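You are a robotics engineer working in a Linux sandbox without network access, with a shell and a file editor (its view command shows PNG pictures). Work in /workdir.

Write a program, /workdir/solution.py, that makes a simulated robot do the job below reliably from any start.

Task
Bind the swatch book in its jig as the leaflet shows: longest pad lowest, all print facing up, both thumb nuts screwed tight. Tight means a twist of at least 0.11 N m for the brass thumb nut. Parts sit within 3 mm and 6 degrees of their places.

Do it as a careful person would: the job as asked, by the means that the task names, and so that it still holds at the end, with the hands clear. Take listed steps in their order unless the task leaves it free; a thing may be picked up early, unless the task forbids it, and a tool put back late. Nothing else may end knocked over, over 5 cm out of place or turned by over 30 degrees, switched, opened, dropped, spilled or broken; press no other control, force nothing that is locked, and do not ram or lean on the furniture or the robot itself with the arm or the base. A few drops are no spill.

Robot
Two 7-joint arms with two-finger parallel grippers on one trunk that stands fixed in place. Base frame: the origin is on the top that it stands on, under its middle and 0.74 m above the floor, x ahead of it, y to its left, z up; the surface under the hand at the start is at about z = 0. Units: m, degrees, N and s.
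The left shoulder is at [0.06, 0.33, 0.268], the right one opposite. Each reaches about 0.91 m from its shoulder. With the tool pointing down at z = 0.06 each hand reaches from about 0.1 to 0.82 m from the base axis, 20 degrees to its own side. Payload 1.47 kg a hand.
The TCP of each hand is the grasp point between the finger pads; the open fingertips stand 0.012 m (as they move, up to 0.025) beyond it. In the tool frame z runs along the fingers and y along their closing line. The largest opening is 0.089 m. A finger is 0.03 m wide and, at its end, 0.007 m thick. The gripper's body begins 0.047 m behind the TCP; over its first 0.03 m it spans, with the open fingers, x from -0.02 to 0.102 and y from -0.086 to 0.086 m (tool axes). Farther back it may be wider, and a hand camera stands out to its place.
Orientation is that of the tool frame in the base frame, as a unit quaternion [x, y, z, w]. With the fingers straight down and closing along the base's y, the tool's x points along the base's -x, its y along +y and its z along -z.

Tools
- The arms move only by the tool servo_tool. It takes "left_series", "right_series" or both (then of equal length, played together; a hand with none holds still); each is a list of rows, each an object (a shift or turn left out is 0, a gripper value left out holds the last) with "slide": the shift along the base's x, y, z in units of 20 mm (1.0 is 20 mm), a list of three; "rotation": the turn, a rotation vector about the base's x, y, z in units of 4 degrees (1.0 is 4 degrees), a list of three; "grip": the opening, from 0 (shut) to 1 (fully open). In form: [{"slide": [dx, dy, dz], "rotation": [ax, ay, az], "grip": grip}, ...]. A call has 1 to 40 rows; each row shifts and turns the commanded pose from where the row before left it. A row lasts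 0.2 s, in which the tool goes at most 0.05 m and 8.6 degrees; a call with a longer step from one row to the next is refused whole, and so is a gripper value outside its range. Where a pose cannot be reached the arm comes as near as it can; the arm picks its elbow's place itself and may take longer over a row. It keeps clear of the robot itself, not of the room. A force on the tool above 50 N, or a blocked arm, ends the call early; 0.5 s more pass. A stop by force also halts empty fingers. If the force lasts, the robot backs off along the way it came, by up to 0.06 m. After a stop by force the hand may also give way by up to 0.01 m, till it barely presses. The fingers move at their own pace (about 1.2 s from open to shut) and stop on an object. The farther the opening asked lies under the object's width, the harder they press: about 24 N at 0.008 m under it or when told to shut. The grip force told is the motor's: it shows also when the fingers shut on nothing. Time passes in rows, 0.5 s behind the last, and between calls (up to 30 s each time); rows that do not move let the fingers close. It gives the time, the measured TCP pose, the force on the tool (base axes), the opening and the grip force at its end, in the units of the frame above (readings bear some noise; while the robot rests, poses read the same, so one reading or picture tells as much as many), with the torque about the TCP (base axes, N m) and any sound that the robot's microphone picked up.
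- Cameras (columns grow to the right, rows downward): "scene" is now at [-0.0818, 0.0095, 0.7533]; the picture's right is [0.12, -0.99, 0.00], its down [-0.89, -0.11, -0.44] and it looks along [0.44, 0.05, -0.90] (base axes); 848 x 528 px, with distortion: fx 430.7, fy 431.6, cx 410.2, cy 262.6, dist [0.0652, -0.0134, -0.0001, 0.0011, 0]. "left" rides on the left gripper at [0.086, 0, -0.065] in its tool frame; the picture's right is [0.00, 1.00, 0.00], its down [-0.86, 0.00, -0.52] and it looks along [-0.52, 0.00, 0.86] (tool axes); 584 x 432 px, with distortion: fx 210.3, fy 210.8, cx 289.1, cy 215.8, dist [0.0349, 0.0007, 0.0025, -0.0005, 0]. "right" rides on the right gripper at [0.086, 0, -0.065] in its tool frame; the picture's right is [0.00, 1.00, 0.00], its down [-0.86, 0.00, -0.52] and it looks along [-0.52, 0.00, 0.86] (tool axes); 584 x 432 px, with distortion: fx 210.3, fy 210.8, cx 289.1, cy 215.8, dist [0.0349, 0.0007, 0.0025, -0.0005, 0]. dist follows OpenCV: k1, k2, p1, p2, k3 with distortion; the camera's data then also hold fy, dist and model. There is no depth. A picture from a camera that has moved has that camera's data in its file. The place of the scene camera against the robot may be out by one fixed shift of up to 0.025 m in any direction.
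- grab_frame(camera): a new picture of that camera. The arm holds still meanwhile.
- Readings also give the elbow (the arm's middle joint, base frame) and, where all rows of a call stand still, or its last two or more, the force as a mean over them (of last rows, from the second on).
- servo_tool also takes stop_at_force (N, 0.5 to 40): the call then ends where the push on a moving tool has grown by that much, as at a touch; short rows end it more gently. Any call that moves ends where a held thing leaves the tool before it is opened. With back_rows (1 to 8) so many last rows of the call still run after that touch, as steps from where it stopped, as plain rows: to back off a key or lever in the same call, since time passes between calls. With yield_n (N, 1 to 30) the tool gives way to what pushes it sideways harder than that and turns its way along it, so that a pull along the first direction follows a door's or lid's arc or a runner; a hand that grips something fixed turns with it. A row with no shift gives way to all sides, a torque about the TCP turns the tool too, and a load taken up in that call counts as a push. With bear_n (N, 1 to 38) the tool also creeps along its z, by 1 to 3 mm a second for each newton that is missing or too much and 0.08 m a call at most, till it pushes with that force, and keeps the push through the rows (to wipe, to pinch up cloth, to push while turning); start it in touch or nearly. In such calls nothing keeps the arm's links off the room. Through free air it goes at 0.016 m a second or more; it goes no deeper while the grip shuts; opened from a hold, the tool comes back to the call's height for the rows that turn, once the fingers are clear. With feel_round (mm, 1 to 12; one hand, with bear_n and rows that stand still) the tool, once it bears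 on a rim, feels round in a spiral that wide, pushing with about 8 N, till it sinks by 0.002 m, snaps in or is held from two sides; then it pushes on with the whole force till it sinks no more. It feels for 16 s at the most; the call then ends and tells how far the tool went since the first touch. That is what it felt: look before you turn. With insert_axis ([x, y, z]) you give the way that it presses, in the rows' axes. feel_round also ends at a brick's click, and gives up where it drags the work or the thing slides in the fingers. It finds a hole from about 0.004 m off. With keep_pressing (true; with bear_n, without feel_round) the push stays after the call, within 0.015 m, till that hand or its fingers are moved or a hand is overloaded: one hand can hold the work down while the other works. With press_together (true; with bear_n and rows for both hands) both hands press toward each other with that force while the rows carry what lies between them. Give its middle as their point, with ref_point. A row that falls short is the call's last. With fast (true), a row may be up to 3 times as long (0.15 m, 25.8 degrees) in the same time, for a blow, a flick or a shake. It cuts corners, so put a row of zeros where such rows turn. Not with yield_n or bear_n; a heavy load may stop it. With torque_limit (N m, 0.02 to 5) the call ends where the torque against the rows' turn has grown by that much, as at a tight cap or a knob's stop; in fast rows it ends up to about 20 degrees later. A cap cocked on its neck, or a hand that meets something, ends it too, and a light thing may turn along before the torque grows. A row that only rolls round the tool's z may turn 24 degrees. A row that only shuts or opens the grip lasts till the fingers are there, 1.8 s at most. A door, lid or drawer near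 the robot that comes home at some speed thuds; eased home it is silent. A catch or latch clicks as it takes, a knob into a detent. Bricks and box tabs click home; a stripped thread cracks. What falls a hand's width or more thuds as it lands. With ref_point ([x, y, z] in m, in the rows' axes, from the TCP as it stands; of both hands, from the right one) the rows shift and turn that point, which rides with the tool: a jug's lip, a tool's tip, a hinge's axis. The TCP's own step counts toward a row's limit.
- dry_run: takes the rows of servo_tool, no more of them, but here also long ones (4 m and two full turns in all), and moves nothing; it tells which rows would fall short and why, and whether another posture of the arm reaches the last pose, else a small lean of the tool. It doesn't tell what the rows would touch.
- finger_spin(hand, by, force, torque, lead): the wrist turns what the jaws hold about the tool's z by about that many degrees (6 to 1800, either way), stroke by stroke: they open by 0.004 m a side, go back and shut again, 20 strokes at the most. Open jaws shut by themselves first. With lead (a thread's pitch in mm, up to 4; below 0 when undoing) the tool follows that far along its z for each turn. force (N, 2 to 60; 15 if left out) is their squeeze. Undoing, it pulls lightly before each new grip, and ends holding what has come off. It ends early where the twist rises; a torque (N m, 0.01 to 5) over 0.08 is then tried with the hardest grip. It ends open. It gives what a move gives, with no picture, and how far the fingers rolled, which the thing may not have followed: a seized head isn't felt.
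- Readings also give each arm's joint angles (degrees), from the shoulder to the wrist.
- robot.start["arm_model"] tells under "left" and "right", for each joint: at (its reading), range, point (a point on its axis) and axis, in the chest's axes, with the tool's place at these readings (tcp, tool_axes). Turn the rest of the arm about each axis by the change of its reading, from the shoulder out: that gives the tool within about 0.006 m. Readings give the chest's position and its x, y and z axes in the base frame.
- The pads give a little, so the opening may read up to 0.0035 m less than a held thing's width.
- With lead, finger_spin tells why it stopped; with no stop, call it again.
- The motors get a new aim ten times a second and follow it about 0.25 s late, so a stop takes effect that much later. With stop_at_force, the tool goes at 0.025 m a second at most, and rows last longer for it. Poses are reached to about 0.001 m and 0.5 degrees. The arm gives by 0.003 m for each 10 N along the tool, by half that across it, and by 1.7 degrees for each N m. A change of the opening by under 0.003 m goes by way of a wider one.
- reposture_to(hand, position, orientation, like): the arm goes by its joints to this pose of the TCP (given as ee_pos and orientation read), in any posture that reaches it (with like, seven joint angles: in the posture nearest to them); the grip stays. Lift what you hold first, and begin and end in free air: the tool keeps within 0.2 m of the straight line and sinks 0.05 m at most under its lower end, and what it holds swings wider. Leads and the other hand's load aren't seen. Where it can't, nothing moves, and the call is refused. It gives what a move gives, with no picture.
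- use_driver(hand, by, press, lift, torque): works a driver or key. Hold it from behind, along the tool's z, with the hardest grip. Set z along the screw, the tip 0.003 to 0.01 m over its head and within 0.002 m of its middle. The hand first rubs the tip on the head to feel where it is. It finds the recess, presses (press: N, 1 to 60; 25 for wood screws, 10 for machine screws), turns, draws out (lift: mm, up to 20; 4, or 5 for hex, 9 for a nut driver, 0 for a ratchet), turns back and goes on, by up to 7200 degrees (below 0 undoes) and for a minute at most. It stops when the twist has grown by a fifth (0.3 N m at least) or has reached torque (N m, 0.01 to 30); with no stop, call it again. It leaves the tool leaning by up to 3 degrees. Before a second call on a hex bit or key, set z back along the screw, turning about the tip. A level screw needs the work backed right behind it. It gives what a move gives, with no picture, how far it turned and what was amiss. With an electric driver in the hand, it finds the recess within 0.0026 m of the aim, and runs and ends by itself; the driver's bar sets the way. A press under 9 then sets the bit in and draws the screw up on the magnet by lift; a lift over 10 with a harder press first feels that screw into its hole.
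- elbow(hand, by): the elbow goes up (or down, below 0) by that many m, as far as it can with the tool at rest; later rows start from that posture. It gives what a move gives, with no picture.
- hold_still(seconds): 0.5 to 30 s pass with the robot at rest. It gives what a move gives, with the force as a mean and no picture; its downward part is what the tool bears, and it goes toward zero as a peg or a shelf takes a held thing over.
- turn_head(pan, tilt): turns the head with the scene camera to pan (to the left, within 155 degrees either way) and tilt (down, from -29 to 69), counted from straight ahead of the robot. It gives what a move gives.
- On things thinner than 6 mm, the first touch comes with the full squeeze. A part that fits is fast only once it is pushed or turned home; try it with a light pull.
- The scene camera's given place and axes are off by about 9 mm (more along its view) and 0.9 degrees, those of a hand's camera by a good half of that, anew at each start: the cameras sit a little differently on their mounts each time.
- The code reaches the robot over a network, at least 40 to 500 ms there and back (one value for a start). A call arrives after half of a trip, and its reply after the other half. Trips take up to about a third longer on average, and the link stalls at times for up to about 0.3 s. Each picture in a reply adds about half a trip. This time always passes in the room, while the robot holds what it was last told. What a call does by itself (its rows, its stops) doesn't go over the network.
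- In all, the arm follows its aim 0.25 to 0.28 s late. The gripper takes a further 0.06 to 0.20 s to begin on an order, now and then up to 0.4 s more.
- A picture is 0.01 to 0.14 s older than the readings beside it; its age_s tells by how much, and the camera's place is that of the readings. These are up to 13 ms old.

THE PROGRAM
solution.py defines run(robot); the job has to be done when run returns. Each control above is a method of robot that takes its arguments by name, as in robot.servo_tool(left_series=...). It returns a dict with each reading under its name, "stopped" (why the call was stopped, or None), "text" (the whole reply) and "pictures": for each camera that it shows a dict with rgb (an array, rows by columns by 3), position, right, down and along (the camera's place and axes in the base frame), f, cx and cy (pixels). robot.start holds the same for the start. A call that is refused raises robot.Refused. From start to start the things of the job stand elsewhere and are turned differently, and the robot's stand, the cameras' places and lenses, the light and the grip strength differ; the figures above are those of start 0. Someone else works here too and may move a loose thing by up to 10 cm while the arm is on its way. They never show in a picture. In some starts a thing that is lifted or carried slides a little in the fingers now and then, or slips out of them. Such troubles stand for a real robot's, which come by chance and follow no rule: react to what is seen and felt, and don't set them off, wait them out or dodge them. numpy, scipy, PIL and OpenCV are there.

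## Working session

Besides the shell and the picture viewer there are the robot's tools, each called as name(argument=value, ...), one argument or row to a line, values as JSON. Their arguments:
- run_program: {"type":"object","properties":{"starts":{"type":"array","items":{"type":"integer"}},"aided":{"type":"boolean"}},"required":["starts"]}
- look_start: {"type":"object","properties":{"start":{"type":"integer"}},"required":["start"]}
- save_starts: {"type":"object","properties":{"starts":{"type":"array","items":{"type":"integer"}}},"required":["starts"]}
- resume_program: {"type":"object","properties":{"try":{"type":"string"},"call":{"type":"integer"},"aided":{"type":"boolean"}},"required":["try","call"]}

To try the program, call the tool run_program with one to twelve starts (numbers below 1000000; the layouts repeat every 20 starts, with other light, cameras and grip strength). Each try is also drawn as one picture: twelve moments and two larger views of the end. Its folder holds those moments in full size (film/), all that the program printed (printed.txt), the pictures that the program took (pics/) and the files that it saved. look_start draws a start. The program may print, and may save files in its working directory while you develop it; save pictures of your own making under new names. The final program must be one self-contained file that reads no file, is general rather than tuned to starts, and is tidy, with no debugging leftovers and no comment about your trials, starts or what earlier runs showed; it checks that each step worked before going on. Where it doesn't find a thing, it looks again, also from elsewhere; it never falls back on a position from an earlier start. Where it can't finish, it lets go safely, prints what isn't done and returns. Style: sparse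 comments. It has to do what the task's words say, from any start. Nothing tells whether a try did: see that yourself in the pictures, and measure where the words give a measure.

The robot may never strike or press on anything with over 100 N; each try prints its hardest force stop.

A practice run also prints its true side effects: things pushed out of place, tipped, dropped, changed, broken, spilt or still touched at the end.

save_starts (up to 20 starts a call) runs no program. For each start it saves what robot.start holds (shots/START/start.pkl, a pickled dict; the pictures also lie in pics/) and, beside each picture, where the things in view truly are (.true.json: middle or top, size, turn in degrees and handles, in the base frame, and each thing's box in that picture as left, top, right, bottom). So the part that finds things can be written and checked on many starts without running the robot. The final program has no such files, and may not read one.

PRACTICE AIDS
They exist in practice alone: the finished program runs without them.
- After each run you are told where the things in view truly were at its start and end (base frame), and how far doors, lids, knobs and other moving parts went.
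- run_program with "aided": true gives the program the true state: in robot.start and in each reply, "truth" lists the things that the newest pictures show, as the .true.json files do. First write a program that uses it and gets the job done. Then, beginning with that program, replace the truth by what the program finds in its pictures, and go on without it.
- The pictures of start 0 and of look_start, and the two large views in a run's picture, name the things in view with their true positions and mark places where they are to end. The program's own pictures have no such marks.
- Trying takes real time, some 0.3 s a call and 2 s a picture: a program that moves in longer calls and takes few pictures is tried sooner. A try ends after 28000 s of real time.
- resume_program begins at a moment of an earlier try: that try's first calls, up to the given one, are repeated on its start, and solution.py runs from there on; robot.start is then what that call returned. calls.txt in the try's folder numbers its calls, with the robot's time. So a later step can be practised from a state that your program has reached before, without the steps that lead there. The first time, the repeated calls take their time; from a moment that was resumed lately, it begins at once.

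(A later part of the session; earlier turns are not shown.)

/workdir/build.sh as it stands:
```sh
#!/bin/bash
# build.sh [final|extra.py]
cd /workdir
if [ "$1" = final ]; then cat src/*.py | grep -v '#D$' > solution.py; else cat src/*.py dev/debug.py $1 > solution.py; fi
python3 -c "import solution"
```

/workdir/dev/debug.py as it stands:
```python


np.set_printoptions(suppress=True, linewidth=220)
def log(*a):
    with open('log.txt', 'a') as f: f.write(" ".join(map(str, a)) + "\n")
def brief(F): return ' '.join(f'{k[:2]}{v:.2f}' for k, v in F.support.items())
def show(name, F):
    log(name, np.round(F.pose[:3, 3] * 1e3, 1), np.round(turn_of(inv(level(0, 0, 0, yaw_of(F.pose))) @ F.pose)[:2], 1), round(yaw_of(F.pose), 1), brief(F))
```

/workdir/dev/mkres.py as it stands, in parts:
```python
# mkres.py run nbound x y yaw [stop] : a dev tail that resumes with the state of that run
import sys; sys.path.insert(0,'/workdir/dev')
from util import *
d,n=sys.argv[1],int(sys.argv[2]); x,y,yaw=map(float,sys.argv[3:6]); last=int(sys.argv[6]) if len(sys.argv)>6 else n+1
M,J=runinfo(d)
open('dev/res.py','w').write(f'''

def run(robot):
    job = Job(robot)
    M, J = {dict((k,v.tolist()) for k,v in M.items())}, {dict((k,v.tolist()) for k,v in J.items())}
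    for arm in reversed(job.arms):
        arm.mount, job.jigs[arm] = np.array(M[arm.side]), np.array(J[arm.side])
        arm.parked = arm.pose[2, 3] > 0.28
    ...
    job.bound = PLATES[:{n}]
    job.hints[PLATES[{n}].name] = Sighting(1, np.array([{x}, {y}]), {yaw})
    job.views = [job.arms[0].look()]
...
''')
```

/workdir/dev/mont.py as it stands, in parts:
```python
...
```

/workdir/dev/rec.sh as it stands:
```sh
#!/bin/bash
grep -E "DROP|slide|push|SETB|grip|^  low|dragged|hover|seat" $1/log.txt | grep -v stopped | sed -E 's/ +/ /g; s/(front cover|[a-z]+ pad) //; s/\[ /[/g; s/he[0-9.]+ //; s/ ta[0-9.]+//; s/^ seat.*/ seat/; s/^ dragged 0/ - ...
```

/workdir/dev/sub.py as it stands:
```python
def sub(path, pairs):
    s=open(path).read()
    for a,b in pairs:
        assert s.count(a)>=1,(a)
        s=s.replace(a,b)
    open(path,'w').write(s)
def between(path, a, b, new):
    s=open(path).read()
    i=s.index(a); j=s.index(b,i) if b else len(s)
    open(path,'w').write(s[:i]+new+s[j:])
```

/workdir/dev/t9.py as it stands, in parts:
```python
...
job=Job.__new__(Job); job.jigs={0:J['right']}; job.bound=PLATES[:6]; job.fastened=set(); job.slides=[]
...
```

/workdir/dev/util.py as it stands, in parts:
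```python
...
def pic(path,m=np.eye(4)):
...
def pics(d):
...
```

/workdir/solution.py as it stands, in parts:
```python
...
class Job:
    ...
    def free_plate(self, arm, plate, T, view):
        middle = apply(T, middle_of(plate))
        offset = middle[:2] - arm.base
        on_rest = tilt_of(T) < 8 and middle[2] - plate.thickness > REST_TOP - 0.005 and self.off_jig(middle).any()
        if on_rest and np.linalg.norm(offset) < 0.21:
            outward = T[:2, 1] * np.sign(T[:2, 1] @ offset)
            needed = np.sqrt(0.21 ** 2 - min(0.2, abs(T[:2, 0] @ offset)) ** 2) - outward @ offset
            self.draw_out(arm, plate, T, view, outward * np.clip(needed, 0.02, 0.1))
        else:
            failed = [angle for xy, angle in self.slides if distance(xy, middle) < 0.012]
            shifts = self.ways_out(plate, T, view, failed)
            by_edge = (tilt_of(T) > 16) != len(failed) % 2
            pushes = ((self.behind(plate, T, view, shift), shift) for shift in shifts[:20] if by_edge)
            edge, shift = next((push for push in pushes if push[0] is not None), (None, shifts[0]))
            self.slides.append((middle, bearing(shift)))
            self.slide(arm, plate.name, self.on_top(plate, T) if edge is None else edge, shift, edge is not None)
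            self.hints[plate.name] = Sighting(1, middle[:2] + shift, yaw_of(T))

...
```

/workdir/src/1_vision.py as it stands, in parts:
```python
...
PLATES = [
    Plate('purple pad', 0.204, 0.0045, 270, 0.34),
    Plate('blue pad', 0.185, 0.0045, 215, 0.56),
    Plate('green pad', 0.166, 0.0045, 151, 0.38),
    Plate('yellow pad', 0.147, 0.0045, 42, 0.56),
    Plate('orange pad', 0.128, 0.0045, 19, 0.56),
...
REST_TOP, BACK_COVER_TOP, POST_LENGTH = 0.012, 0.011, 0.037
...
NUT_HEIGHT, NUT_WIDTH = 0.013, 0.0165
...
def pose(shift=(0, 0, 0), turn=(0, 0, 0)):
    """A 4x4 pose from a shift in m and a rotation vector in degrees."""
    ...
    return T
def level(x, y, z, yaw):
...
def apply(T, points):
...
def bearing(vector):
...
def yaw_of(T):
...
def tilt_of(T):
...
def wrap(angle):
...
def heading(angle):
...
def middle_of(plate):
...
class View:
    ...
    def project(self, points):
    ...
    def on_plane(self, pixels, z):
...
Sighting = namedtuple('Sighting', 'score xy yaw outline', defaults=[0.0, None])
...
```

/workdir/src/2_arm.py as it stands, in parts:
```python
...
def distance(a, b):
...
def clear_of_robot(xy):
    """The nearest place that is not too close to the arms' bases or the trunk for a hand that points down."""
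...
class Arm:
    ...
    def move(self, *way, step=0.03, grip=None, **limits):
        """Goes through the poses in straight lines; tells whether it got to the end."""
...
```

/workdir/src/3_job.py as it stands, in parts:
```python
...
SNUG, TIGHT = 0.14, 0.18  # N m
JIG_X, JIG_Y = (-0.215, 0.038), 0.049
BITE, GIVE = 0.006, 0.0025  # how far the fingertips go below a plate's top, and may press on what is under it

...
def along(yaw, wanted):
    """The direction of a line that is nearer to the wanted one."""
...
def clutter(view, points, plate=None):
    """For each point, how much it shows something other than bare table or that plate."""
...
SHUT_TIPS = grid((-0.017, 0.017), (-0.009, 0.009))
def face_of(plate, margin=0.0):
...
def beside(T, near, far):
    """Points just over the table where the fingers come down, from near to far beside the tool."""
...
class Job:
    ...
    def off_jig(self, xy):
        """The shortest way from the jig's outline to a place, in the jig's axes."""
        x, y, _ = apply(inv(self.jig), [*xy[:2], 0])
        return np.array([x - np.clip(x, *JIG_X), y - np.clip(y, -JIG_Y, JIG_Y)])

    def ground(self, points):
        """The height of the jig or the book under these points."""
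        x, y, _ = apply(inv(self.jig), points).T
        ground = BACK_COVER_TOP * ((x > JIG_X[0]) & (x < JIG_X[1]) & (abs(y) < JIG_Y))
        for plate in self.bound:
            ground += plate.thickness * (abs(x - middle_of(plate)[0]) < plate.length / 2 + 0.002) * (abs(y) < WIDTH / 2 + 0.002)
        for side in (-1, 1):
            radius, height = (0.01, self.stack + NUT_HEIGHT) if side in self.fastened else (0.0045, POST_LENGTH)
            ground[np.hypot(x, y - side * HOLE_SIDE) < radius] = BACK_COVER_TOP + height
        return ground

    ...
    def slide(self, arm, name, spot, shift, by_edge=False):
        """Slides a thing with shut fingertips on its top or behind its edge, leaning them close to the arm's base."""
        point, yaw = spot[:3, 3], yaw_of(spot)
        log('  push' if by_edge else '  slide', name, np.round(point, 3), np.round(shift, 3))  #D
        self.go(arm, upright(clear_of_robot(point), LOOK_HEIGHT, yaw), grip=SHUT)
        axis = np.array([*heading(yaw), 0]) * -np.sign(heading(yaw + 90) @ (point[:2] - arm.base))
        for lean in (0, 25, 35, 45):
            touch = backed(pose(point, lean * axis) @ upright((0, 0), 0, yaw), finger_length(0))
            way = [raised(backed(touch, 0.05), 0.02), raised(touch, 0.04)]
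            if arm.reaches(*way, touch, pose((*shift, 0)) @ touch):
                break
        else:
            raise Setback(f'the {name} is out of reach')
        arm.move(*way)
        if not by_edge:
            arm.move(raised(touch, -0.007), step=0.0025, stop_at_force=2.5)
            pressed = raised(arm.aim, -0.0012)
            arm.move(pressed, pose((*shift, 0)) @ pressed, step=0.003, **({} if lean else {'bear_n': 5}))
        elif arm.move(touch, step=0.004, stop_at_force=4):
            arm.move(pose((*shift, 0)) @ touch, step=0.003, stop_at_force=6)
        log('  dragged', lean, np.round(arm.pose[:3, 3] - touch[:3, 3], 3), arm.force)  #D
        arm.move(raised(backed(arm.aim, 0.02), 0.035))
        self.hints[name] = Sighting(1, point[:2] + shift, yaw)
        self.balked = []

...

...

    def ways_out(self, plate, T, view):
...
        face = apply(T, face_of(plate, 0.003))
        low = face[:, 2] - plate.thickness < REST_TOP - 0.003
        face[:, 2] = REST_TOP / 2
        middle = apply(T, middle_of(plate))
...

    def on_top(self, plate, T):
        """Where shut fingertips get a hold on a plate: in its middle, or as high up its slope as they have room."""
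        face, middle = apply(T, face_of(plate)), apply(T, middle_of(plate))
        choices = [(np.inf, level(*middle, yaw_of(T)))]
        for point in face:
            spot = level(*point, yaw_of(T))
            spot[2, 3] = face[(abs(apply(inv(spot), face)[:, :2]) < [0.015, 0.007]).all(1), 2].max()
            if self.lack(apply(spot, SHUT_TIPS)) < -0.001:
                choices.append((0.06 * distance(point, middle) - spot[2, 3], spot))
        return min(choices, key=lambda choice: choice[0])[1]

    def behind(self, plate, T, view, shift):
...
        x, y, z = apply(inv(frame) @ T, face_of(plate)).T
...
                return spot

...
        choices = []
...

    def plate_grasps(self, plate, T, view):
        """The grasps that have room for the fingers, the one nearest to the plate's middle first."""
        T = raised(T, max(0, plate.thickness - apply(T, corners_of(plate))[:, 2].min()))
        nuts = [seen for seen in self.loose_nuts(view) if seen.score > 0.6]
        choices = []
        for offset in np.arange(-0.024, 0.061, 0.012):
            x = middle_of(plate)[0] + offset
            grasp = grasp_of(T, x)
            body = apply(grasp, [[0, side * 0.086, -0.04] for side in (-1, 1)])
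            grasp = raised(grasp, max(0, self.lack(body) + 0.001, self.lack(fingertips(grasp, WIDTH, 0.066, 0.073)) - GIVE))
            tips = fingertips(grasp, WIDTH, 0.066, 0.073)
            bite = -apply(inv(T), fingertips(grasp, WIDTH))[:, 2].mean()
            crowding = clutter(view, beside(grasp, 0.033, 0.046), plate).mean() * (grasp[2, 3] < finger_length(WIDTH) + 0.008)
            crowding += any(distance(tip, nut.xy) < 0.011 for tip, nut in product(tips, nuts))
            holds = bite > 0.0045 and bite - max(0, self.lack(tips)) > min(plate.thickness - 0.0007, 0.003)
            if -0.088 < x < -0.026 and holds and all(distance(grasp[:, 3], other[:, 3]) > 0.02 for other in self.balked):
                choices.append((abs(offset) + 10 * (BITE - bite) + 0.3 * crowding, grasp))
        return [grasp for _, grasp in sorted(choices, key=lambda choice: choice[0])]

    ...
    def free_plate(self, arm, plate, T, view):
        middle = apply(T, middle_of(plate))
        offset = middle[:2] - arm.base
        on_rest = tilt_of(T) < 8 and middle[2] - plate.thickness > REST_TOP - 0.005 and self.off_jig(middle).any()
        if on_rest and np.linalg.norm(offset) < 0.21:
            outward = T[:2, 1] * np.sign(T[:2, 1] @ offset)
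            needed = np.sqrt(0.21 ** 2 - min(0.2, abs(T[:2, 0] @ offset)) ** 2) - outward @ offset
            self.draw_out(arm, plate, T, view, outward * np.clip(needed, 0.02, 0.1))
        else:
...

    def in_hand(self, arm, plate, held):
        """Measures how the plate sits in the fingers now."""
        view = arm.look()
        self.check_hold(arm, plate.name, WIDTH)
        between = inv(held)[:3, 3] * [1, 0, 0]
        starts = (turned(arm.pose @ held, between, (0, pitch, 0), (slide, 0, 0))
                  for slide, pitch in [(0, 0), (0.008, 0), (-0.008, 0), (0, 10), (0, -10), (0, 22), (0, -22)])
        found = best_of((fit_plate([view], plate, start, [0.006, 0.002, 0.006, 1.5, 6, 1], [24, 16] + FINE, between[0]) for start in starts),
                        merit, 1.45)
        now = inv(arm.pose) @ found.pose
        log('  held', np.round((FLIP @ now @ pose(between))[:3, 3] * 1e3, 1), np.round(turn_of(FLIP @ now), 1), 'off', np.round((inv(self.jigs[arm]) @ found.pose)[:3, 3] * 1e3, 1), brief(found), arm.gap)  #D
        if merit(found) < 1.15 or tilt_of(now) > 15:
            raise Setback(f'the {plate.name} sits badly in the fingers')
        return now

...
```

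resume_program(
  try="029_start13",
  call=227,
)

```text
start 13: the program ran to its end; ended at 683 s after 154 calls; force stops 0; side effects: none; picture: runs/033_start13/film.png
truly, at the start (base frame, m): purple card pad middle [0.245, -0.466, 0.014], turned -83.0 degrees; blue card pad middle [0.414, 0.188, 0.014], turned -82.0 degrees; green card pad middle [0.236, 0.163, 0.014], turned -82.0 degrees; yellow card pad middle [0.335, -0.455, 0.014], turned -83.0 degrees; orange card pad middle [0.325, 0.176, 0.014], turned -82.0 degrees; pink card pad middle [0.156, -0.478, 0.014], turned -83.0 degrees; front cover middle [0.433, -0.161, 0.014], turned -71.0 degrees; brass thumb nut middle [0.355, -0.299, 0.007], turned -139.0 degrees; brass thumb nut middle [0.5, -0.033, 0.007], turned 61.0 degrees; card rest middle [0.325, 0.176, 0.006], turned -82.0 degrees; back cover middle [0.31, -0.13, 0.028], turned -90.0 degrees; cover rest middle [0.433, -0.161, 0.006], turned -71.0 degrees; leaflet middle [0.664, -0.048, 0.133], turned -92.0 degrees; card rest middle [0.245, -0.466, 0.006], turned -83.0 degrees
truly, at the end (base frame, m): purple card pad middle [0.31, -0.126, 0.013], turned -90.0 degrees; blue card pad middle [0.31, -0.117, 0.018], turned -90.0 degrees; green card pad middle [0.311, -0.108, 0.022], turned -90.0 degrees; yellow card pad middle [0.311, -0.098, 0.027], turned -89.0 degrees; orange card pad middle [0.313, -0.088, 0.031], turned -88.0 degrees; pink card pad middle [0.312, -0.079, 0.036], turned -88.0 degrees; front cover middle [0.31, -0.069, 0.039], turned -90.0 degrees; brass thumb nut middle [0.355, -0.299, 0.007], turned -139.0 degrees; brass thumb nut middle [0.5, -0.033, 0.007], turned 61.0 degrees; back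 cover middle [0.311, -0.129, 0.028], turned -90.0 degrees; cover rest middle [0.463, -0.128, 0.006], turned -131.0 degrees; card rest middle [0.325, 0.176, 0.006], turned -82.0 degrees; leaflet middle [0.664, -0.048, 0.133], turned -92.0 degrees; card rest middle [0.245, -0.466, 0.006], turned -83.0 degrees
Setback: the front cover could not be got at
```

```bash
cd /workdir; dev/rec.sh runs/033_start13
```

```text
 hover1 [364.4 -81.2 20.8] [35.4 -0.9] 90.6 ho0.88 si0.97 | hover2 [364.5 -81.4 19.7] [35.3 -0.4] 90.8 ho0.94 si0.88 |
 push [0.366 -0.168 0.014] [0.057 0.057] | -> [0.057 0.058 0.001] [0.7 -0.5 -0.4] | hover1 [367. -71.5 16.1] [25.1 -0.8] 90.4 ho1.00 si0.82 | hover2 [367. -71.8 16. ] [25.4 -0.6] 90.6 ho1.00 si0.87 |
 slide [0.352 -0.098 0.026] [0.042 0.042] | -> [0.042 0.042 -0.022] [-0.3 -0.2 2.6] | hover1 [370.3 -63.8 23.8] [13.3 -5. ] 89.0 ho0.53 si1.00 | hover2 [367.4 -67.6 15.7] [15.9 -2.4] 90.5 ho0.38 si0.82 | hover1 [367.8 -70.5 10.9] [11.8 -1.4] 90.2 ho0.62 si0.87 | hover2 [368.5 -71.6 6.7] [13. 0.3] 89.7 ho0.54 si0.55 | hover1 [368
 slide [0.352 -0.097 0.015] [0.042 0.042] | -> [0.042 0.041 -0.011] [-0.7 -0.5 3.4] | hover1 [371.2 -62.3 25.6] [12.7 -5.4] 88.9 ho0.53 si0.92 | hover2 [368.9 -70.9 8.9] [13.1 -0.5] 89.2 ho0.82 si0.65 |
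 push [0.384 -0.157 0.001] [0.057 0.057] | -> [0.056 0.056 -0.001] [-0.1 -0.2 -0.2] | hover1 [374.8 -35.7 19.6] [11.1 -5.6] 97.7 ho0.55 si0.80 | hover2 [370.5 -39.9 11. ] [9.9 -2.2] 99.6 ho0.86 si0.67 |
 slide [0.353 -0.072 0.015] [0.039 0.01 ] | -> [0.042 0.009 -0.011] [-0.8 -0.7 2.2] | hover1 [373. -31.4 33.1] [21.1 -7.5] 88.6 ho0.57 si0.58 | hover2 [371. -40.3 9.9] [9.6 -2.3] 99.6 ho0.75 si0.88 |
 push [0.385 -0.125 0.001] [0.04 0.069] | -> [0.042 0.071 0. ] [0.2 -0.3 -0.5] | hover1 [369.7 13.5 10.2] [10.5 -1.3] 108.9 ho0.72 si0.90 | hover2 [369.1 12.7 7.9] [11.3 0. ] 109.3 ho0.76 si0.89 |
 slide [0.358 -0.022 0.014] [0.04 0. ] | -> [0.039 0.001 -0.008] [-1.6 -0.2 3.1] | hover1 [370.6 12.5 7.5] [10. -0.4] 109.1 ho0.68 si0.93 | hover2 [370.6 12.6 7.1] [11. -0.] 109.1 ho0.66 si0.96 |
 push [0.399 -0.069 0.001] [0.03 0.052] | -> [0.03 0.053 0. ] [-0.2 -0.5 0. ] |
SETBACK the could not be got at | hover1 [357.1 35.6 6.2] [8.4 -0.7] 124.2 ho0.62 si0.78 | hover2 [357.2 36.3 7.6] [8.7 -0.7] 124.4 ho0.69 si0.88 |
 slide [0.346 0.012 0.012] [-0.01 0.039] | -> [-0.01 0.039 -0.008] [0. -1.8 3.2] | hover1 [357.5 36.7 6. ] [8.3 -0. ] 124.4 ho0.75 si0.97 | hover2 [357.4 37.2 6.8] [8.8 -0.4] 124.3 ho0.66 si0.93 |
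 push [0.342 0.06 0.001] [0.039 -0.01 ] | -> [0.039 -0.009 0. ] [-0.1 1. -1. ] | hover1 [375.4 19.9 7.6] [7.5 -0.9] 118.9 ho0.75 si0.97 | hover2 [375.6 20. 6.6] [8.6 -0.1] 118.9 ho0.57 si0.97 |
 slide [0.376 -0.027 0.011] [0.01 0.039] | -> [0.011 0.04 -0.008] [0.6 -1.6 4.5] | hover1 [384. 44.7 3.6] [0.3 -0.3] 116.3 ho0.72 si0.98 | low [384.1 44.2 3. ] [-0. -0.] 116.3 ho0.78 si1.00 | grip [-0.4 1.5 -2.6] 0.058 [-1.2 -0.3 6.1] | lowered [0.6 0.1 32.3] ho0.55 si0.97 | seat | seat |
```

```bash
cd /workdir && python3 - <<'EOF'
import sys; sys.path.insert(0,'dev')
from sub import sub, between
s=open('src/3_job.py').read()
def cut(a,b,new):
    global s
    i=s.index(a); j=s.index(b,i); s=s[:i]+new+s[j:]
cut('    def ways_out(self','    def on_top(','''    def things(self, view, points, plate):
        """Which of these points lie on something other than the table, the jig and that plate."""
        return (clutter(view, points, plate).ravel() > 0.6) & (self.ground(points) == 0)

    def ways_out(self, plate, T, view):
        """Slides of a plate, each with a cost that is low if it ends on bare table, in reach and with room for the fingers."""
        face = apply(T, face_of(plate, 0.003))
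        low = face[:, 2] - plate.thickness < REST_TOP - 0.003
        face[:, 2] = REST_TOP / 2
        middle = apply(T, middle_of(plate))
        room = beside(level(*middle, yaw_of(T)), 0.03, 0.05)
        for length, angle in product((0.025, 0.04, 0.06, 0.085, 0.11, 0.14, 0.18), range(0, 360, 10)):
            shift = np.array([*(length * heading(yaw_of(T) + angle)), 0])
            sweep = [face + share * shift for share in np.linspace(0, 1, 9)]
            over_jig = [np.mean(self.ground(points) > 0) for points in sweep]
            if max(over_jig) < over_jig[0] + 0.04:
                struck = np.mean([min(1, np.sum(self.things(view, points, plate) & low) / 4) for points in sweep[1:]])
                stuck = (over_jig[-1] > 0) + self.ground(room + shift).any()
                remote = distance(middle + shift, clear_of_robot(middle + shift)) + max(0, middle[0] + shift[0] - 0.48)
                crowding = clutter(view, room + shift, plate).mean() + clutter(view, sweep[-1], plate).mean()
                yield length + (0.15 + 2 * length) * struck + 0.5 * stuck + 4 * remote + 0.4 * crowding, shift[:2]

''')
cut('    def behind(self','    def plate_grasps(','''    def behind(self, plate, T, view, shift):
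        """Where shut fingertips get behind an edge of a plate so that it goes that way without turning, if anywhere."""
        skew = wrap(4 * (bearing(shift) - yaw_of(T))) / 4
        frame = level(*apply(T, middle_of(plate))[:2], 0, bearing(shift) - skew)
        x, y, z = apply(inv(frame) @ T, face_of(plate)).T
        line = x.min() * np.tan(np.radians(skew))
        for aside in line + np.array([0, 0.006, -0.006, 0.012, -0.012]) if abs(skew) < 25 else ():
            spot = level(*apply(frame, [x.min() - 0.012, aside, REST_TOP / 2]), along(yaw_of(frame) + 90, 45))
            lane = np.vstack([apply(spot, SHUT_TIPS) + [*(share * shift), 0] for share in np.linspace(0, 1, 12)])
            spot[2, 3] = max(self.ground(lane).max(), NUT_HEIGHT * (self.things(view, lane, plate).sum() > 3)) + 0.0008
            met = y[(abs(y - aside) < 0.015) & (x < x.min() + 0.005) & (z > spot[2, 3] + 0.002)]
            if len(met) and met.min() - 0.002 < line < met.max() + 0.002:
                return spot

    def push_out(self, arm, plate, T, view):
        """Slides a fallen plate into the open: best by an edge, and not again in a way that has left it where it is."""
        middle, top = apply(T, middle_of(plate))[:2], self.on_top(plate, T)
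        failed = [(angle, by_edge) for xy, angle, by_edge in self.slides if distance(xy, middle) < 0.012]
        choices = []
        for cost, shift in self.ways_out(plate, T, view):
            for spot, by_edge in ((self.behind(plate, T, view, shift), True), (top, False)):
                tried = sum(0.3 if abs(wrap(bearing(shift) - angle)) < 35 else 0.15 * (not by_edge)
                            for angle, way in failed if way == by_edge)
                if spot is not None:
                    unsure = distance(spot[:, 3], clear_of_robot(spot[:, 3])) if by_edge else 0.05 + 0.005 * tilt_of(T)
                    choices.append((cost + tried + 2 * unsure, spot, shift, by_edge))
        cost, spot, shift, by_edge = min(choices, key=lambda choice: choice[0])
        log('  cost', round(cost, 2))  #D
        self.slides.append((middle, bearing(shift), by_edge))
        self.slide(arm, plate.name, spot, shift, by_edge)
        self.hints[plate.name] = Sighting(1, middle + shift, yaw_of(T))

''')
cut('''            failed = [angle for xy, angle in''','    def in_hand(','''            self.push_out(arm, plate, T, view)

''')
open('src/3_job.py','w').write(s)
EOF
sed -i '/^t=time/,$d' dev/t9.py; cat >> dev/t9.py <<'EOF'
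job.hints={}; job.slide=lambda arm,name,spot,shift,e: print(spot[:3,3].round(4)*1e3, round(yaw_of(spot)), shift*1e3, e)
for T in (T, level(0.368,-0.0701,0.0089,89.7)@pose(turn=(12,0,0))):
  job.slides=[]
  for k in range(3):
    t=time.time(); job.push_out(None,PLATES[-1],T,v); print(round(time.time()-t,1))
EOF
python3 dev/t9.py;  ./build.sh dev/res.py
```

```text
  cost 0.26
[ 361.3 -167.7   11.8] 1 [ 46.27 132.13] True
1.2
  cost 0.56
[ 361.3 -167.7   11.8] 1 [ 46.27 132.13] True
1.2
  cost 0.56
[ 346.8 -155.9   36.2] 91 [53.83 95.93] False
1.2
  cost 0.29
[351.4 -99.   13.7] 90 [46.16 38.33] False
1.2
  cost 0.58
[ 379.5 -156.2    0.8] 0 [  0.94 180.  ] True
1.2
  cost 0.59
[351.4 -99.   13.7] 90 [46.16 38.33] False
1.2
```

resume_program(
  try="029_start13",
  call=227,
)

```text
start 13: the program ran to its end; ended at 640 s after 144 calls; force stops 0; side effects: none; picture: runs/034_start13/film.png
truly, at the start (base frame, m): purple card pad middle [0.245, -0.466, 0.014], turned -83.0 degrees; blue card pad middle [0.414, 0.188, 0.014], turned -82.0 degrees; green card pad middle [0.236, 0.163, 0.014], turned -82.0 degrees; yellow card pad middle [0.335, -0.455, 0.014], turned -83.0 degrees; orange card pad middle [0.325, 0.176, 0.014], turned -82.0 degrees; pink card pad middle [0.156, -0.478, 0.014], turned -83.0 degrees; front cover middle [0.433, -0.161, 0.014], turned -71.0 degrees; brass thumb nut middle [0.355, -0.299, 0.007], turned -139.0 degrees; brass thumb nut middle [0.5, -0.033, 0.007], turned 61.0 degrees; card rest middle [0.325, 0.176, 0.006], turned -82.0 degrees; back cover middle [0.31, -0.13, 0.028], turned -90.0 degrees; cover rest middle [0.433, -0.161, 0.006], turned -71.0 degrees; leaflet middle [0.664, -0.048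, 0.133], turned -92.0 degrees; card rest middle [0.245, -0.466, 0.006], turned -83.0 degrees
truly, at the end (base frame, m): purple card pad middle [0.31, -0.126, 0.013], turned -90.0 degrees; blue card pad middle [0.31, -0.117, 0.018], turned -90.0 degrees; green card pad middle [0.311, -0.108, 0.022], turned -90.0 degrees; yellow card pad middle [0.311, -0.098, 0.027], turned -89.0 degrees; orange card pad middle [0.312, -0.088, 0.031], turned -89.0 degrees; pink card pad middle [0.311, -0.079, 0.036], turned -89.0 degrees; front cover middle [0.311, -0.069, 0.039], turned -90.0 degrees; brass thumb nut middle [0.355, -0.299, 0.007], turned -139.0 degrees; brass thumb nut middle [0.5, -0.033, 0.007], turned 61.0 degrees; back cover middle [0.311, -0.129, 0.028], turned -90.0 degrees; cover rest middle [0.437, -0.161, 0.006], turned -76.0 degrees; card rest middle [0.325, 0.176, 0.006], turned -82.0 degrees; leaflet middle [0.664, -0.048, 0.133], turned -92.0 degrees; card rest middle [0.245, -0.466, 0.006], turned -83.0 degrees
Setback: the front cover could not be got at
```

```bash
cd /workdir; dev/rec.sh runs/034_start13; python3 dev/mkres.py runs/029_start7 2 0.297 0.024 85 && ./build.sh dev/res.py
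```

```text
 hover1 [364.5 -81.3 20.5] [35.4 -0.9] 90.5 ho0.82 si0.90 | hover2 [364.6 -81.4 19.8] [35.3 -0.5] 90.7 ho1.00 si0.89 |
 push [0.361 -0.168 0.012] [0.046 0.132] | -> [0.002 0.001 0.003] [0.7 0.3 1. ] | hover1 [366.3 -60.9 18.9] [43.9 11.6] 91.5 ho0.47 si0.72 | hover1 [363.8 -80.4 23.7] [35.1 -2.4] 90.6 ho0.68 si0.87 | hover2 [364.2 -82. 19. ] [35.3 -0.4] 90.3 ho1.00 si0.77 |
 push [0.36 -0.168 0.012] [0.047 0.132] | -> [0.046 0.131 0.001] [-0.1 0.3 -0.6] | hover1 [368.6 -57.8 18.6] [13.9 -2.7] 89.4 ho0.68 si1.00 | hover1 [367.1 -65.3 12.9] [10.5 -2.3] 90.4 ho0.50 si1.00 | hover2 [367.7 -63.2 19.8] [13.9 -3.9] 89.7 ho0.38 si0.59 | hover1 [367. -59.3 29.9] [20.2 0.6] 89.6 ho0.45 si1.00 | hover2 [369.1
 slide [0.352 -0.089 0.016] [0.046 0.038] | -> [0.047 0.037 -0.013] [-0.2 -1.5 4.1] | hover1 [370.2 -58.1 24.5] [13.6 -5.1] 89.1 ho0.68 si0.95 | hover2 [368. -65.7 10. ] [13.4 -1.1] 89.6 ho0.90 si0.68 |
 push [0.379 -0.152 0.001] [0.001 0.14 ] | -> [-0.001 0.092 0.001] [0.3 -0.5 -0.4] | hover1 [375.3 23.7 9.1] [12.3 0.6] 89.7 ho0.88 si1.00 | hover2 [375.3 21.5 8.1] [12.3 -0.5] 89.7 ho0.80 si0.95 |
 push [0.335 -0.006 0.012] [0.038 0.013] | -> [0.038 0.013 -0. ] [-0.8 -0.3 0. ] | hover1 [377.2 22.7 8.6] [11.3 0.3] 89.4 ho0.80 si0.95 | hover2 [377.4 22.9 9.4] [11.5 0.1] 89.3 ho0.66 si0.97 |
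 push [0.337 0.005 0.012] [0.037 -0.014] | -> [0.038 -0.014 -0.001] [-1.3 -0.3 -0.4] | hover1 [379.9 21.4 6.1] [8.7 -0.1] 90.5 ho0.75 si0.95 | hover2 [380. 21.5 6.6] [9.6 -0. ] 90.6 ho0.60 si0.97 |
 push [0.376 -0.065 0.001] [0.013 0.038] | -> [0.012 0.037 -0.001] [-0.7 0.8 0.4] | hover1 [382.4 54.3 8. ] [7.7 -0.9] 92.7 ho0.90 si1.00 | hover2 [382.5 53.6 6.3] [8.4 -0.7] 92.4 ho0.76 si0.98 |
 push [0.403 -0.032 0.001] [-0.01 0.023] | -> [-0.01 0.023 0.001] [0.6 0.3 -0.8] |
SETBACK the could not be got at | hover1 [380.1 70. 2.6] [0.9 -0.1] 92.3 ho0.72 si1.00 | low [380. 69.6 3. ] [-0. -0.] 92.4 ho0.78 si1.00 | grip [-0.4 -0.4 -1.5] 0.0582 [0.9 -0.3 0.8] | lowered [2.5 -0.4 33.9] ho0.38 si0.94 | seat | seat |
```

resume_program(
  try="029_start7",
  call=115,
)

```text
start 7: the program ran to its end; ended at 286 s after 60 calls; force stops 0; side effects: none; picture: runs/035_start7/film.png
truly, at the start (base frame, m): purple card pad middle [0.273, -0.29, 0.014], turned -107.0 degrees; blue card pad middle [0.402, 0.21, 0.014], turned -113.0 degrees; green card pad middle [0.237, 0.281, 0.014], turned -113.0 degrees; yellow card pad middle [0.36, -0.315, 0.014], turned -107.0 degrees; orange card pad middle [0.32, 0.246, 0.014], turned -113.0 degrees; pink card pad middle [0.187, -0.264, 0.014], turned -107.0 degrees; front cover middle [0.423, -0.081, 0.014], turned -78.0 degrees; brass thumb nut middle [0.484, 0.38, 0.007], turned 174.0 degrees; brass thumb nut middle [0.224, 0.052, 0.007], turned 54.0 degrees; card rest middle [0.32, 0.246, 0.006], turned -113.0 degrees; cover rest middle [0.423, -0.081, 0.006], turned -78.0 degrees; leaflet middle [0.608, -0.034, 0.133], turned -90.0 degrees; back cover middle [0.31, -0.03, 0.028], turned -90.0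 degrees; cover board carton middle [0.7, 0.41, 0.045], turned -88.0 degrees; card rest middle [0.273, -0.29, 0.006], turned -107.0 degrees
truly, at the end (base frame, m): purple card pad middle [0.31, -0.027, 0.013], turned -90.0 degrees; blue card pad middle [0.311, -0.017, 0.018], turned -90.0 degrees; green card pad middle [0.311, -0.008, 0.022], turned -90.0 degrees; yellow card pad middle [0.36, -0.315, 0.014], turned -107.0 degrees; orange card pad middle [0.32, 0.246, 0.014], turned -113.0 degrees; pink card pad middle [0.187, -0.264, 0.014], turned -107.0 degrees; front cover middle [0.423, -0.081, 0.014], turned -78.0 degrees; brass thumb nut middle [0.484, 0.38, 0.007], turned 174.0 degrees; brass thumb nut middle [0.153, 0.059, 0.007], turned 57.0 degrees; back cover middle [0.31, -0.03, 0.028], turned -90.0 degrees; cover rest middle [0.423, -0.081, 0.006], turned -78.0 degrees; card rest middle [0.32, 0.246, 0.006], turned -113.0 degrees; leaflet middle [0.608, -0.034, 0.133], turned -90.0 degrees; card rest middle [0.273, -0.29, 0.006], turned -107.0 degrees
Setback: the green pad slipped out of the fingers
```

```bash
cd /workdir; dev/rec.sh runs/035_start7
```

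```text
 hover1 [259.2 109.2 17.6] [-28.7 0. ] 86.4 ho0.62 si1.00 | hover2 [258.9 109.3 16.2] [-28.4 0.1] 86.4 ho0.62 si0.96 |
 push [0.292 0.031 0.021] [-0.078 0.034] | -> [-0.076 0.033 0.001] [-0.5 -0.4 -0.1] | hover1 [253.3 111.3 13.6] [-14.2 -0.2] 87.5 ho1.00 si0.88 | hover2 [253.5 111.1 12.9] [-15.8 0. ] 87.4 ho1.00 si0.93 |
 slide [0.269 0.024 0.02 ] [-0.072 0.046] | -> [-0.07 0.045 -0.016] [2.2 0.3 4.7] | hover1 [184.6 141.8 5.8] [-1.8 -0. ] 93.0 ho0.95 si0.90 | low [184.9 141.7 4.5] [-0. 0.] 92.9 ho0.95 si0.95 | grip [0.5 1.5 -0.5] 0.0583 [-1.1 -0.3 7.7] |
SETBACK the slipped out of the fingers | hover1 [187.2 145.6 12.7] [-8.5 1.4] 93.1 ho0.90 si0.88 | hover2 [186.7 145.5 9.9] [-9. 1.2] 93.1 ho0.76 si0.90 | low [186.1 145.3 4.5] [-0. 0.] 92.7 ho0.95 si1.00 | grip [-0.9 0.3 -0.5] 0.058 [-0.4 -0.6 0.3] | lowered [-0.4 -1.1 14.8] ho0.78 si0.98 | seat |
```

```bash
cd /workdir && cat > dev/t10.py <<'EOF'
import sys; sys.path.insert(0,'/workdir/dev')
from util import *
d='runs/029_start3'
P=[p for p in pics(d) if not os.path.basename(p[0]).startswith('000')]
ims=[]
for f,side,tool,m,j in P[3:14]:
    if side!='right' or tool[2,3]>0.125: continue
    v=pic(f,m); im=cv2.resize(v.rgb[...,::-1].copy(),None,fx=2,fy=2,interpolation=cv2.INTER_CUBIC)
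    print(f,tool[:3,3].round(3),round(yaw_of(tool)))
    for z,c in ((0,(0,255,0)),(-0.011,(0,0,255))):
        for q in v.project(apply(j,[[x,y,z] for x in (-0.213,0.036) for y in (-0.048,0.048)])): cv2.circle(im,tuple((q*2+.5).astype(int).tolist()),2,c,-1)
    ims.append(im)
cv2.imwrite('v/a.png',np.hstack([ims[0][100:700,0:1168]])); cv2.imwrite('v/b.png',ims[1][0:700,300:900])
EOF
python3 dev/t10.py
```

```text
runs/029_start3/pics/022_right.png [0.27 0.15 0.12] 10
runs/029_start3/pics/025_right.png [0.31 0.17 0.09] 90
runs/029_start3/pics/027_right.png [0.31 0.12 0.09] 90
runs/029_start3/pics/032_right.png [0.31 0.08 0.08] 90
```

View /workdir/v/a.png

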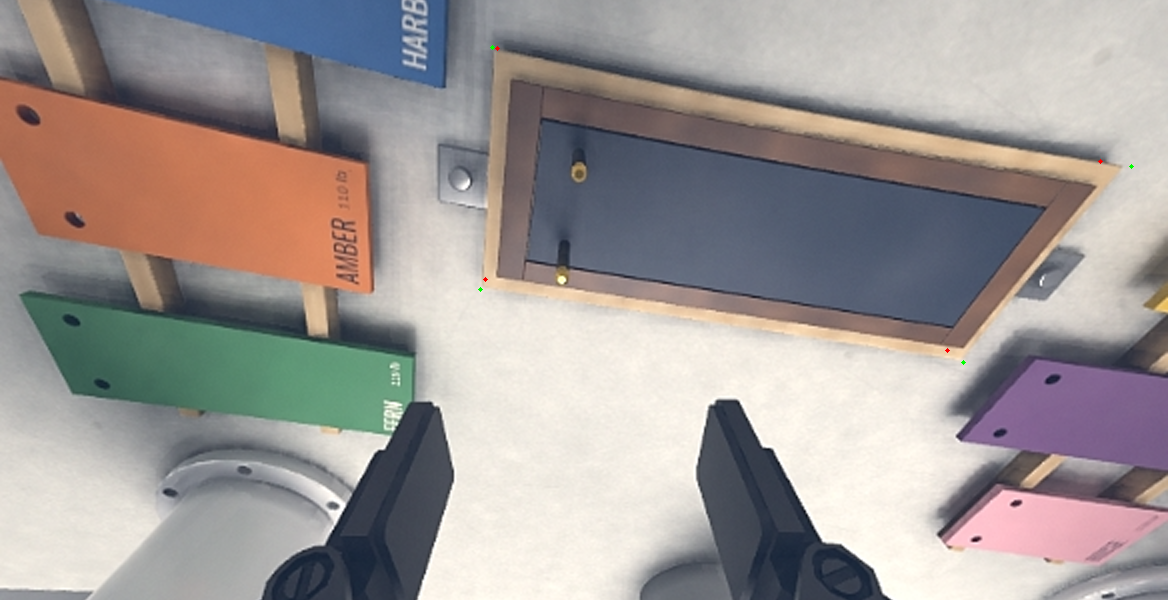

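```bash
cd /workdir && cat > dev/t11.py <<'EOF'
import sys; sys.path.insert(0,'/workdir/dev')
from util import *
d='runs/029_start3'
P={os.path.basename(p[0])[:3]:p for p in pics(d)}
f,side,tool,m,j=P['022']; v=pic(f,m)
for name,px,z in (('board',(497,52),0.008),('board',(484,285),0.008),('board',(1119,166),0.008),('board',(965,357),0.008),('fence',(511,80),0.011),('fence',(497,277),0.011),('fence',(1094,184),0.011),('fence',(962,347),0.011),('tab',(439,145),0.002),('tab',(439,202),0.002),('tab',(1084,254),0.002),('tab',(1048,300),0.002)):
    p=v.on_plane(np.array([[px[0]/2-.25,(px[1]+100)/2-.25]]),z); print(name,(apply(inv(j),p)[0,:2]*1e3).round(1))
EOF
python3 dev/t11.py
```

```text
board [ 34.8 -46.9]
board [35.1 47. ]
board [-212.1  -47.4]
board [-214.8   46.2]
fence [ 28.8 -39.3]
fence [28.8 40.3]
fence [-205.1  -40.1]
fence [-206.    39.4]
tab [ 57.4 -10.9]
tab [57.7 12.6]
tab [-235.9  -11.9]
tab [-238.1   11.7]
```

```bash
cd /workdir && python3 - <<'EOF'
import sys; sys.path.insert(0,'dev')
from sub import sub, between
sub('src/3_job.py', [
('''JIG_X, JIG_Y = (-0.215, 0.038), 0.049
''','''# The jig's parts in the back cover's frame: from x, to x, half width, height.
TABS, BOARD, FENCE = (-0.239, 0.06, 0.014, 0.005), (-0.215, 0.037, 0.049, 0.008), (-0.207, 0.03, 0.041, BACK_COVER_TOP)
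'''),
('''        return np.array([x - np.clip(x, *JIG_X), y - np.clip(y, -JIG_Y, JIG_Y)])
''','''        return np.array([x - np.clip(x, *BOARD[:2]), y - np.clip(y, -BOARD[2], BOARD[2])])
'''),
('''        ground = BACK_COVER_TOP * ((x > JIG_X[0]) & (x < JIG_X[1]) & (abs(y) < JIG_Y))
''','''        ground = np.max([height * ((x > start) & (x < end) & (abs(y) < half)) for start, end, half, height in (TABS, BOARD, FENCE)], axis=0)
'''),
("arm.move(pose((*shift, 0)) @ touch, step=0.003, stop_at_force=6)","arm.move(pose((*shift, 0)) @ touch, step=0.004, stop_at_force=9)"),
])
EOF
./build.sh dev/chaos.py
```

```text
(no output)
```

run_program(
  starts=[13,4,8],
  aided=true,
)

```text
start 13: the program ran to its end; ended at 969 s after 610 calls; force stops 0; side effects: none; picture: runs/036_start13/film.png
truly, at the start (base frame, m): purple card pad middle [0.245, -0.466, 0.014], turned -83.0 degrees; blue card pad middle [0.414, 0.188, 0.014], turned -82.0 degrees; green card pad middle [0.236, 0.163, 0.014], turned -82.0 degrees; yellow card pad middle [0.335, -0.455, 0.014], turned -83.0 degrees; orange card pad middle [0.325, 0.176, 0.014], turned -82.0 degrees; pink card pad middle [0.156, -0.478, 0.014], turned -83.0 degrees; front cover middle [0.433, -0.161, 0.014], turned -71.0 degrees; brass thumb nut middle [0.355, -0.299, 0.007], turned -139.0 degrees; brass thumb nut middle [0.5, -0.033, 0.007], turned 61.0 degrees; card rest middle [0.325, 0.176, 0.006], turned -82.0 degrees; back cover middle [0.31, -0.13, 0.028], turned -90.0 degrees; cover rest middle [0.433, -0.161, 0.006], turned -71.0 degrees; leaflet middle [0.664, -0.048, 0.133], turned -92.0 degrees; card rest middle [0.245, -0.466, 0.006], turned -83.0 degrees
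truly, at the end (base frame, m): purple card pad middle [0.311, -0.126, 0.013], turned -90.0 degrees; blue card pad middle [0.311, -0.117, 0.018], turned -90.0 degrees; green card pad middle [0.312, -0.107, 0.022], turned -89.0 degrees; yellow card pad middle [0.311, -0.098, 0.027], turned -90.0 degrees; orange card pad middle [0.311, -0.088, 0.031], turned -90.0 degrees; pink card pad middle [0.311, -0.079, 0.036], turned -90.0 degrees; front cover middle [0.311, -0.069, 0.039], turned -90.0 degrees; brass thumb nut middle [0.355, -0.299, 0.007], turned -139.0 degrees; brass thumb nut middle [0.5, -0.033, 0.007], turned 61.0 degrees; card rest middle [0.247, -0.467, 0.006], turned -83.0 degrees
Stopped: end of test. Not done: tightening 2 of the 2 thumb nuts.

start 4: the program ran to its end; ended at 695 s after 474 calls; force stops 0; side effects: none; picture: runs/036_start4/film.png
truly, at the start (base frame, m): purple card pad middle [0.419, -0.298, 0.014], turned -77.0 degrees; blue card pad middle [0.365, 0.282, 0.014], turned -118.0 degrees; green card pad middle [0.206, 0.367, 0.014], turned -118.0 degrees; yellow card pad middle [0.507, -0.278, 0.014], turned -77.0 degrees; orange card pad middle [0.285, 0.325, 0.014], turned -118.0 degrees; pink card pad middle [0.332, -0.318, 0.014], turned -77.0 degrees; front cover middle [0.439, -0.03, 0.014], turned -111.0 degrees; brass thumb nut middle [0.512, -0.004, 0.007], turned 134.0 degrees; brass thumb nut middle [0.499, 0.123, 0.007], turned -41.0 degrees; card rest middle [0.285, 0.325, 0.006], turned -118.0 degrees; cover rest middle [0.439, -0.03, 0.006], turned -111.0 degrees; back cover middle [0.31, 0.02, 0.028], turned -90.0 degrees; cover board carton middle [0.7, 0.46, 0.045], turned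 -88.0 degrees; leaflet middle [0.655, 0.034, 0.133], turned -90.0 degrees; card rest middle [0.419, -0.298, 0.006], turned -77.0 degrees
truly, at the end (base frame, m): purple card pad middle [0.31, 0.023, 0.013], turned -90.0 degrees; blue card pad middle [0.31, 0.034, 0.018], turned -90.0 degrees; green card pad middle [0.31, 0.043, 0.022], turned -90.0 degrees; yellow card pad middle [0.31, 0.052, 0.027], turned -90.0 degrees; orange card pad middle [0.31, 0.062, 0.031], turned -90.0 degrees; pink card pad middle [0.31, 0.072, 0.036], turned -90.0 degrees; front cover middle [0.31, 0.081, 0.039], turned -90.0 degrees; brass thumb nut middle [0.512, -0.004, 0.007], turned 134.0 degrees; brass thumb nut middle [0.499, 0.123, 0.007], turned -41.0 degrees
Stopped: end of test. Not done: tightening 2 of the 2 thumb nuts.

start 8: the program ran to its end; ended at 844 s after 546 calls; force stops 0; side effects: none; picture: runs/036_start8/film.png
truly, at the start (base frame, m): purple card pad middle [0.305, -0.317, 0.014], turned -117.0 degrees; blue card pad middle [0.414, 0.283, 0.014], turned -93.0 degrees; green card pad middle [0.235, 0.292, 0.014], turned -93.0 degrees; yellow card pad middle [0.385, -0.358, 0.014], turned -117.0 degrees; orange card pad middle [0.324, 0.288, 0.014], turned -93.0 degrees; pink card pad middle [0.226, -0.276, 0.014], turned -117.0 degrees; front cover middle [0.44, -0.012, 0.014], turned -96.0 degrees; brass thumb nut middle [0.21, -0.129, 0.007], turned -4.0 degrees; brass thumb nut middle [0.172, -0.124, 0.007], turned -32.0 degrees; cover rest middle [0.44, -0.012, 0.006], turned -96.0 degrees; leaflet middle [0.614, 0.04, 0.133], turned -93.0 degrees; back cover middle [0.31, -0.03, 0.028], turned -90.0 degrees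; card rest middle [0.324, 0.288, 0.006], turned -93.0 degrees; card rest middle [0.305, -0.317, 0.006], turned -117.0 degrees
truly, at the end (base frame, m): purple card pad middle [0.31, -0.026, 0.013], turned -90.0 degrees; blue card pad middle [0.309, -0.017, 0.018], turned -90.0 degrees; green card pad middle [0.309, -0.007, 0.022], turned -90.0 degrees; yellow card pad middle [0.309, 0.002, 0.027], turned -90.0 degrees; orange card pad middle [0.309, 0.012, 0.031], turned -90.0 degrees; pink card pad middle [0.309, 0.021, 0.036], turned -90.0 degrees; front cover middle [0.309, 0.031, 0.039], turned -90.0 degrees; brass thumb nut middle [0.21, -0.129, 0.007], turned -4.0 degrees; brass thumb nut middle [0.172, -0.124, 0.007], turned -32.0 degrees
Stopped: end of test. Not done: tightening 2 of the 2 thumb nuts.
```

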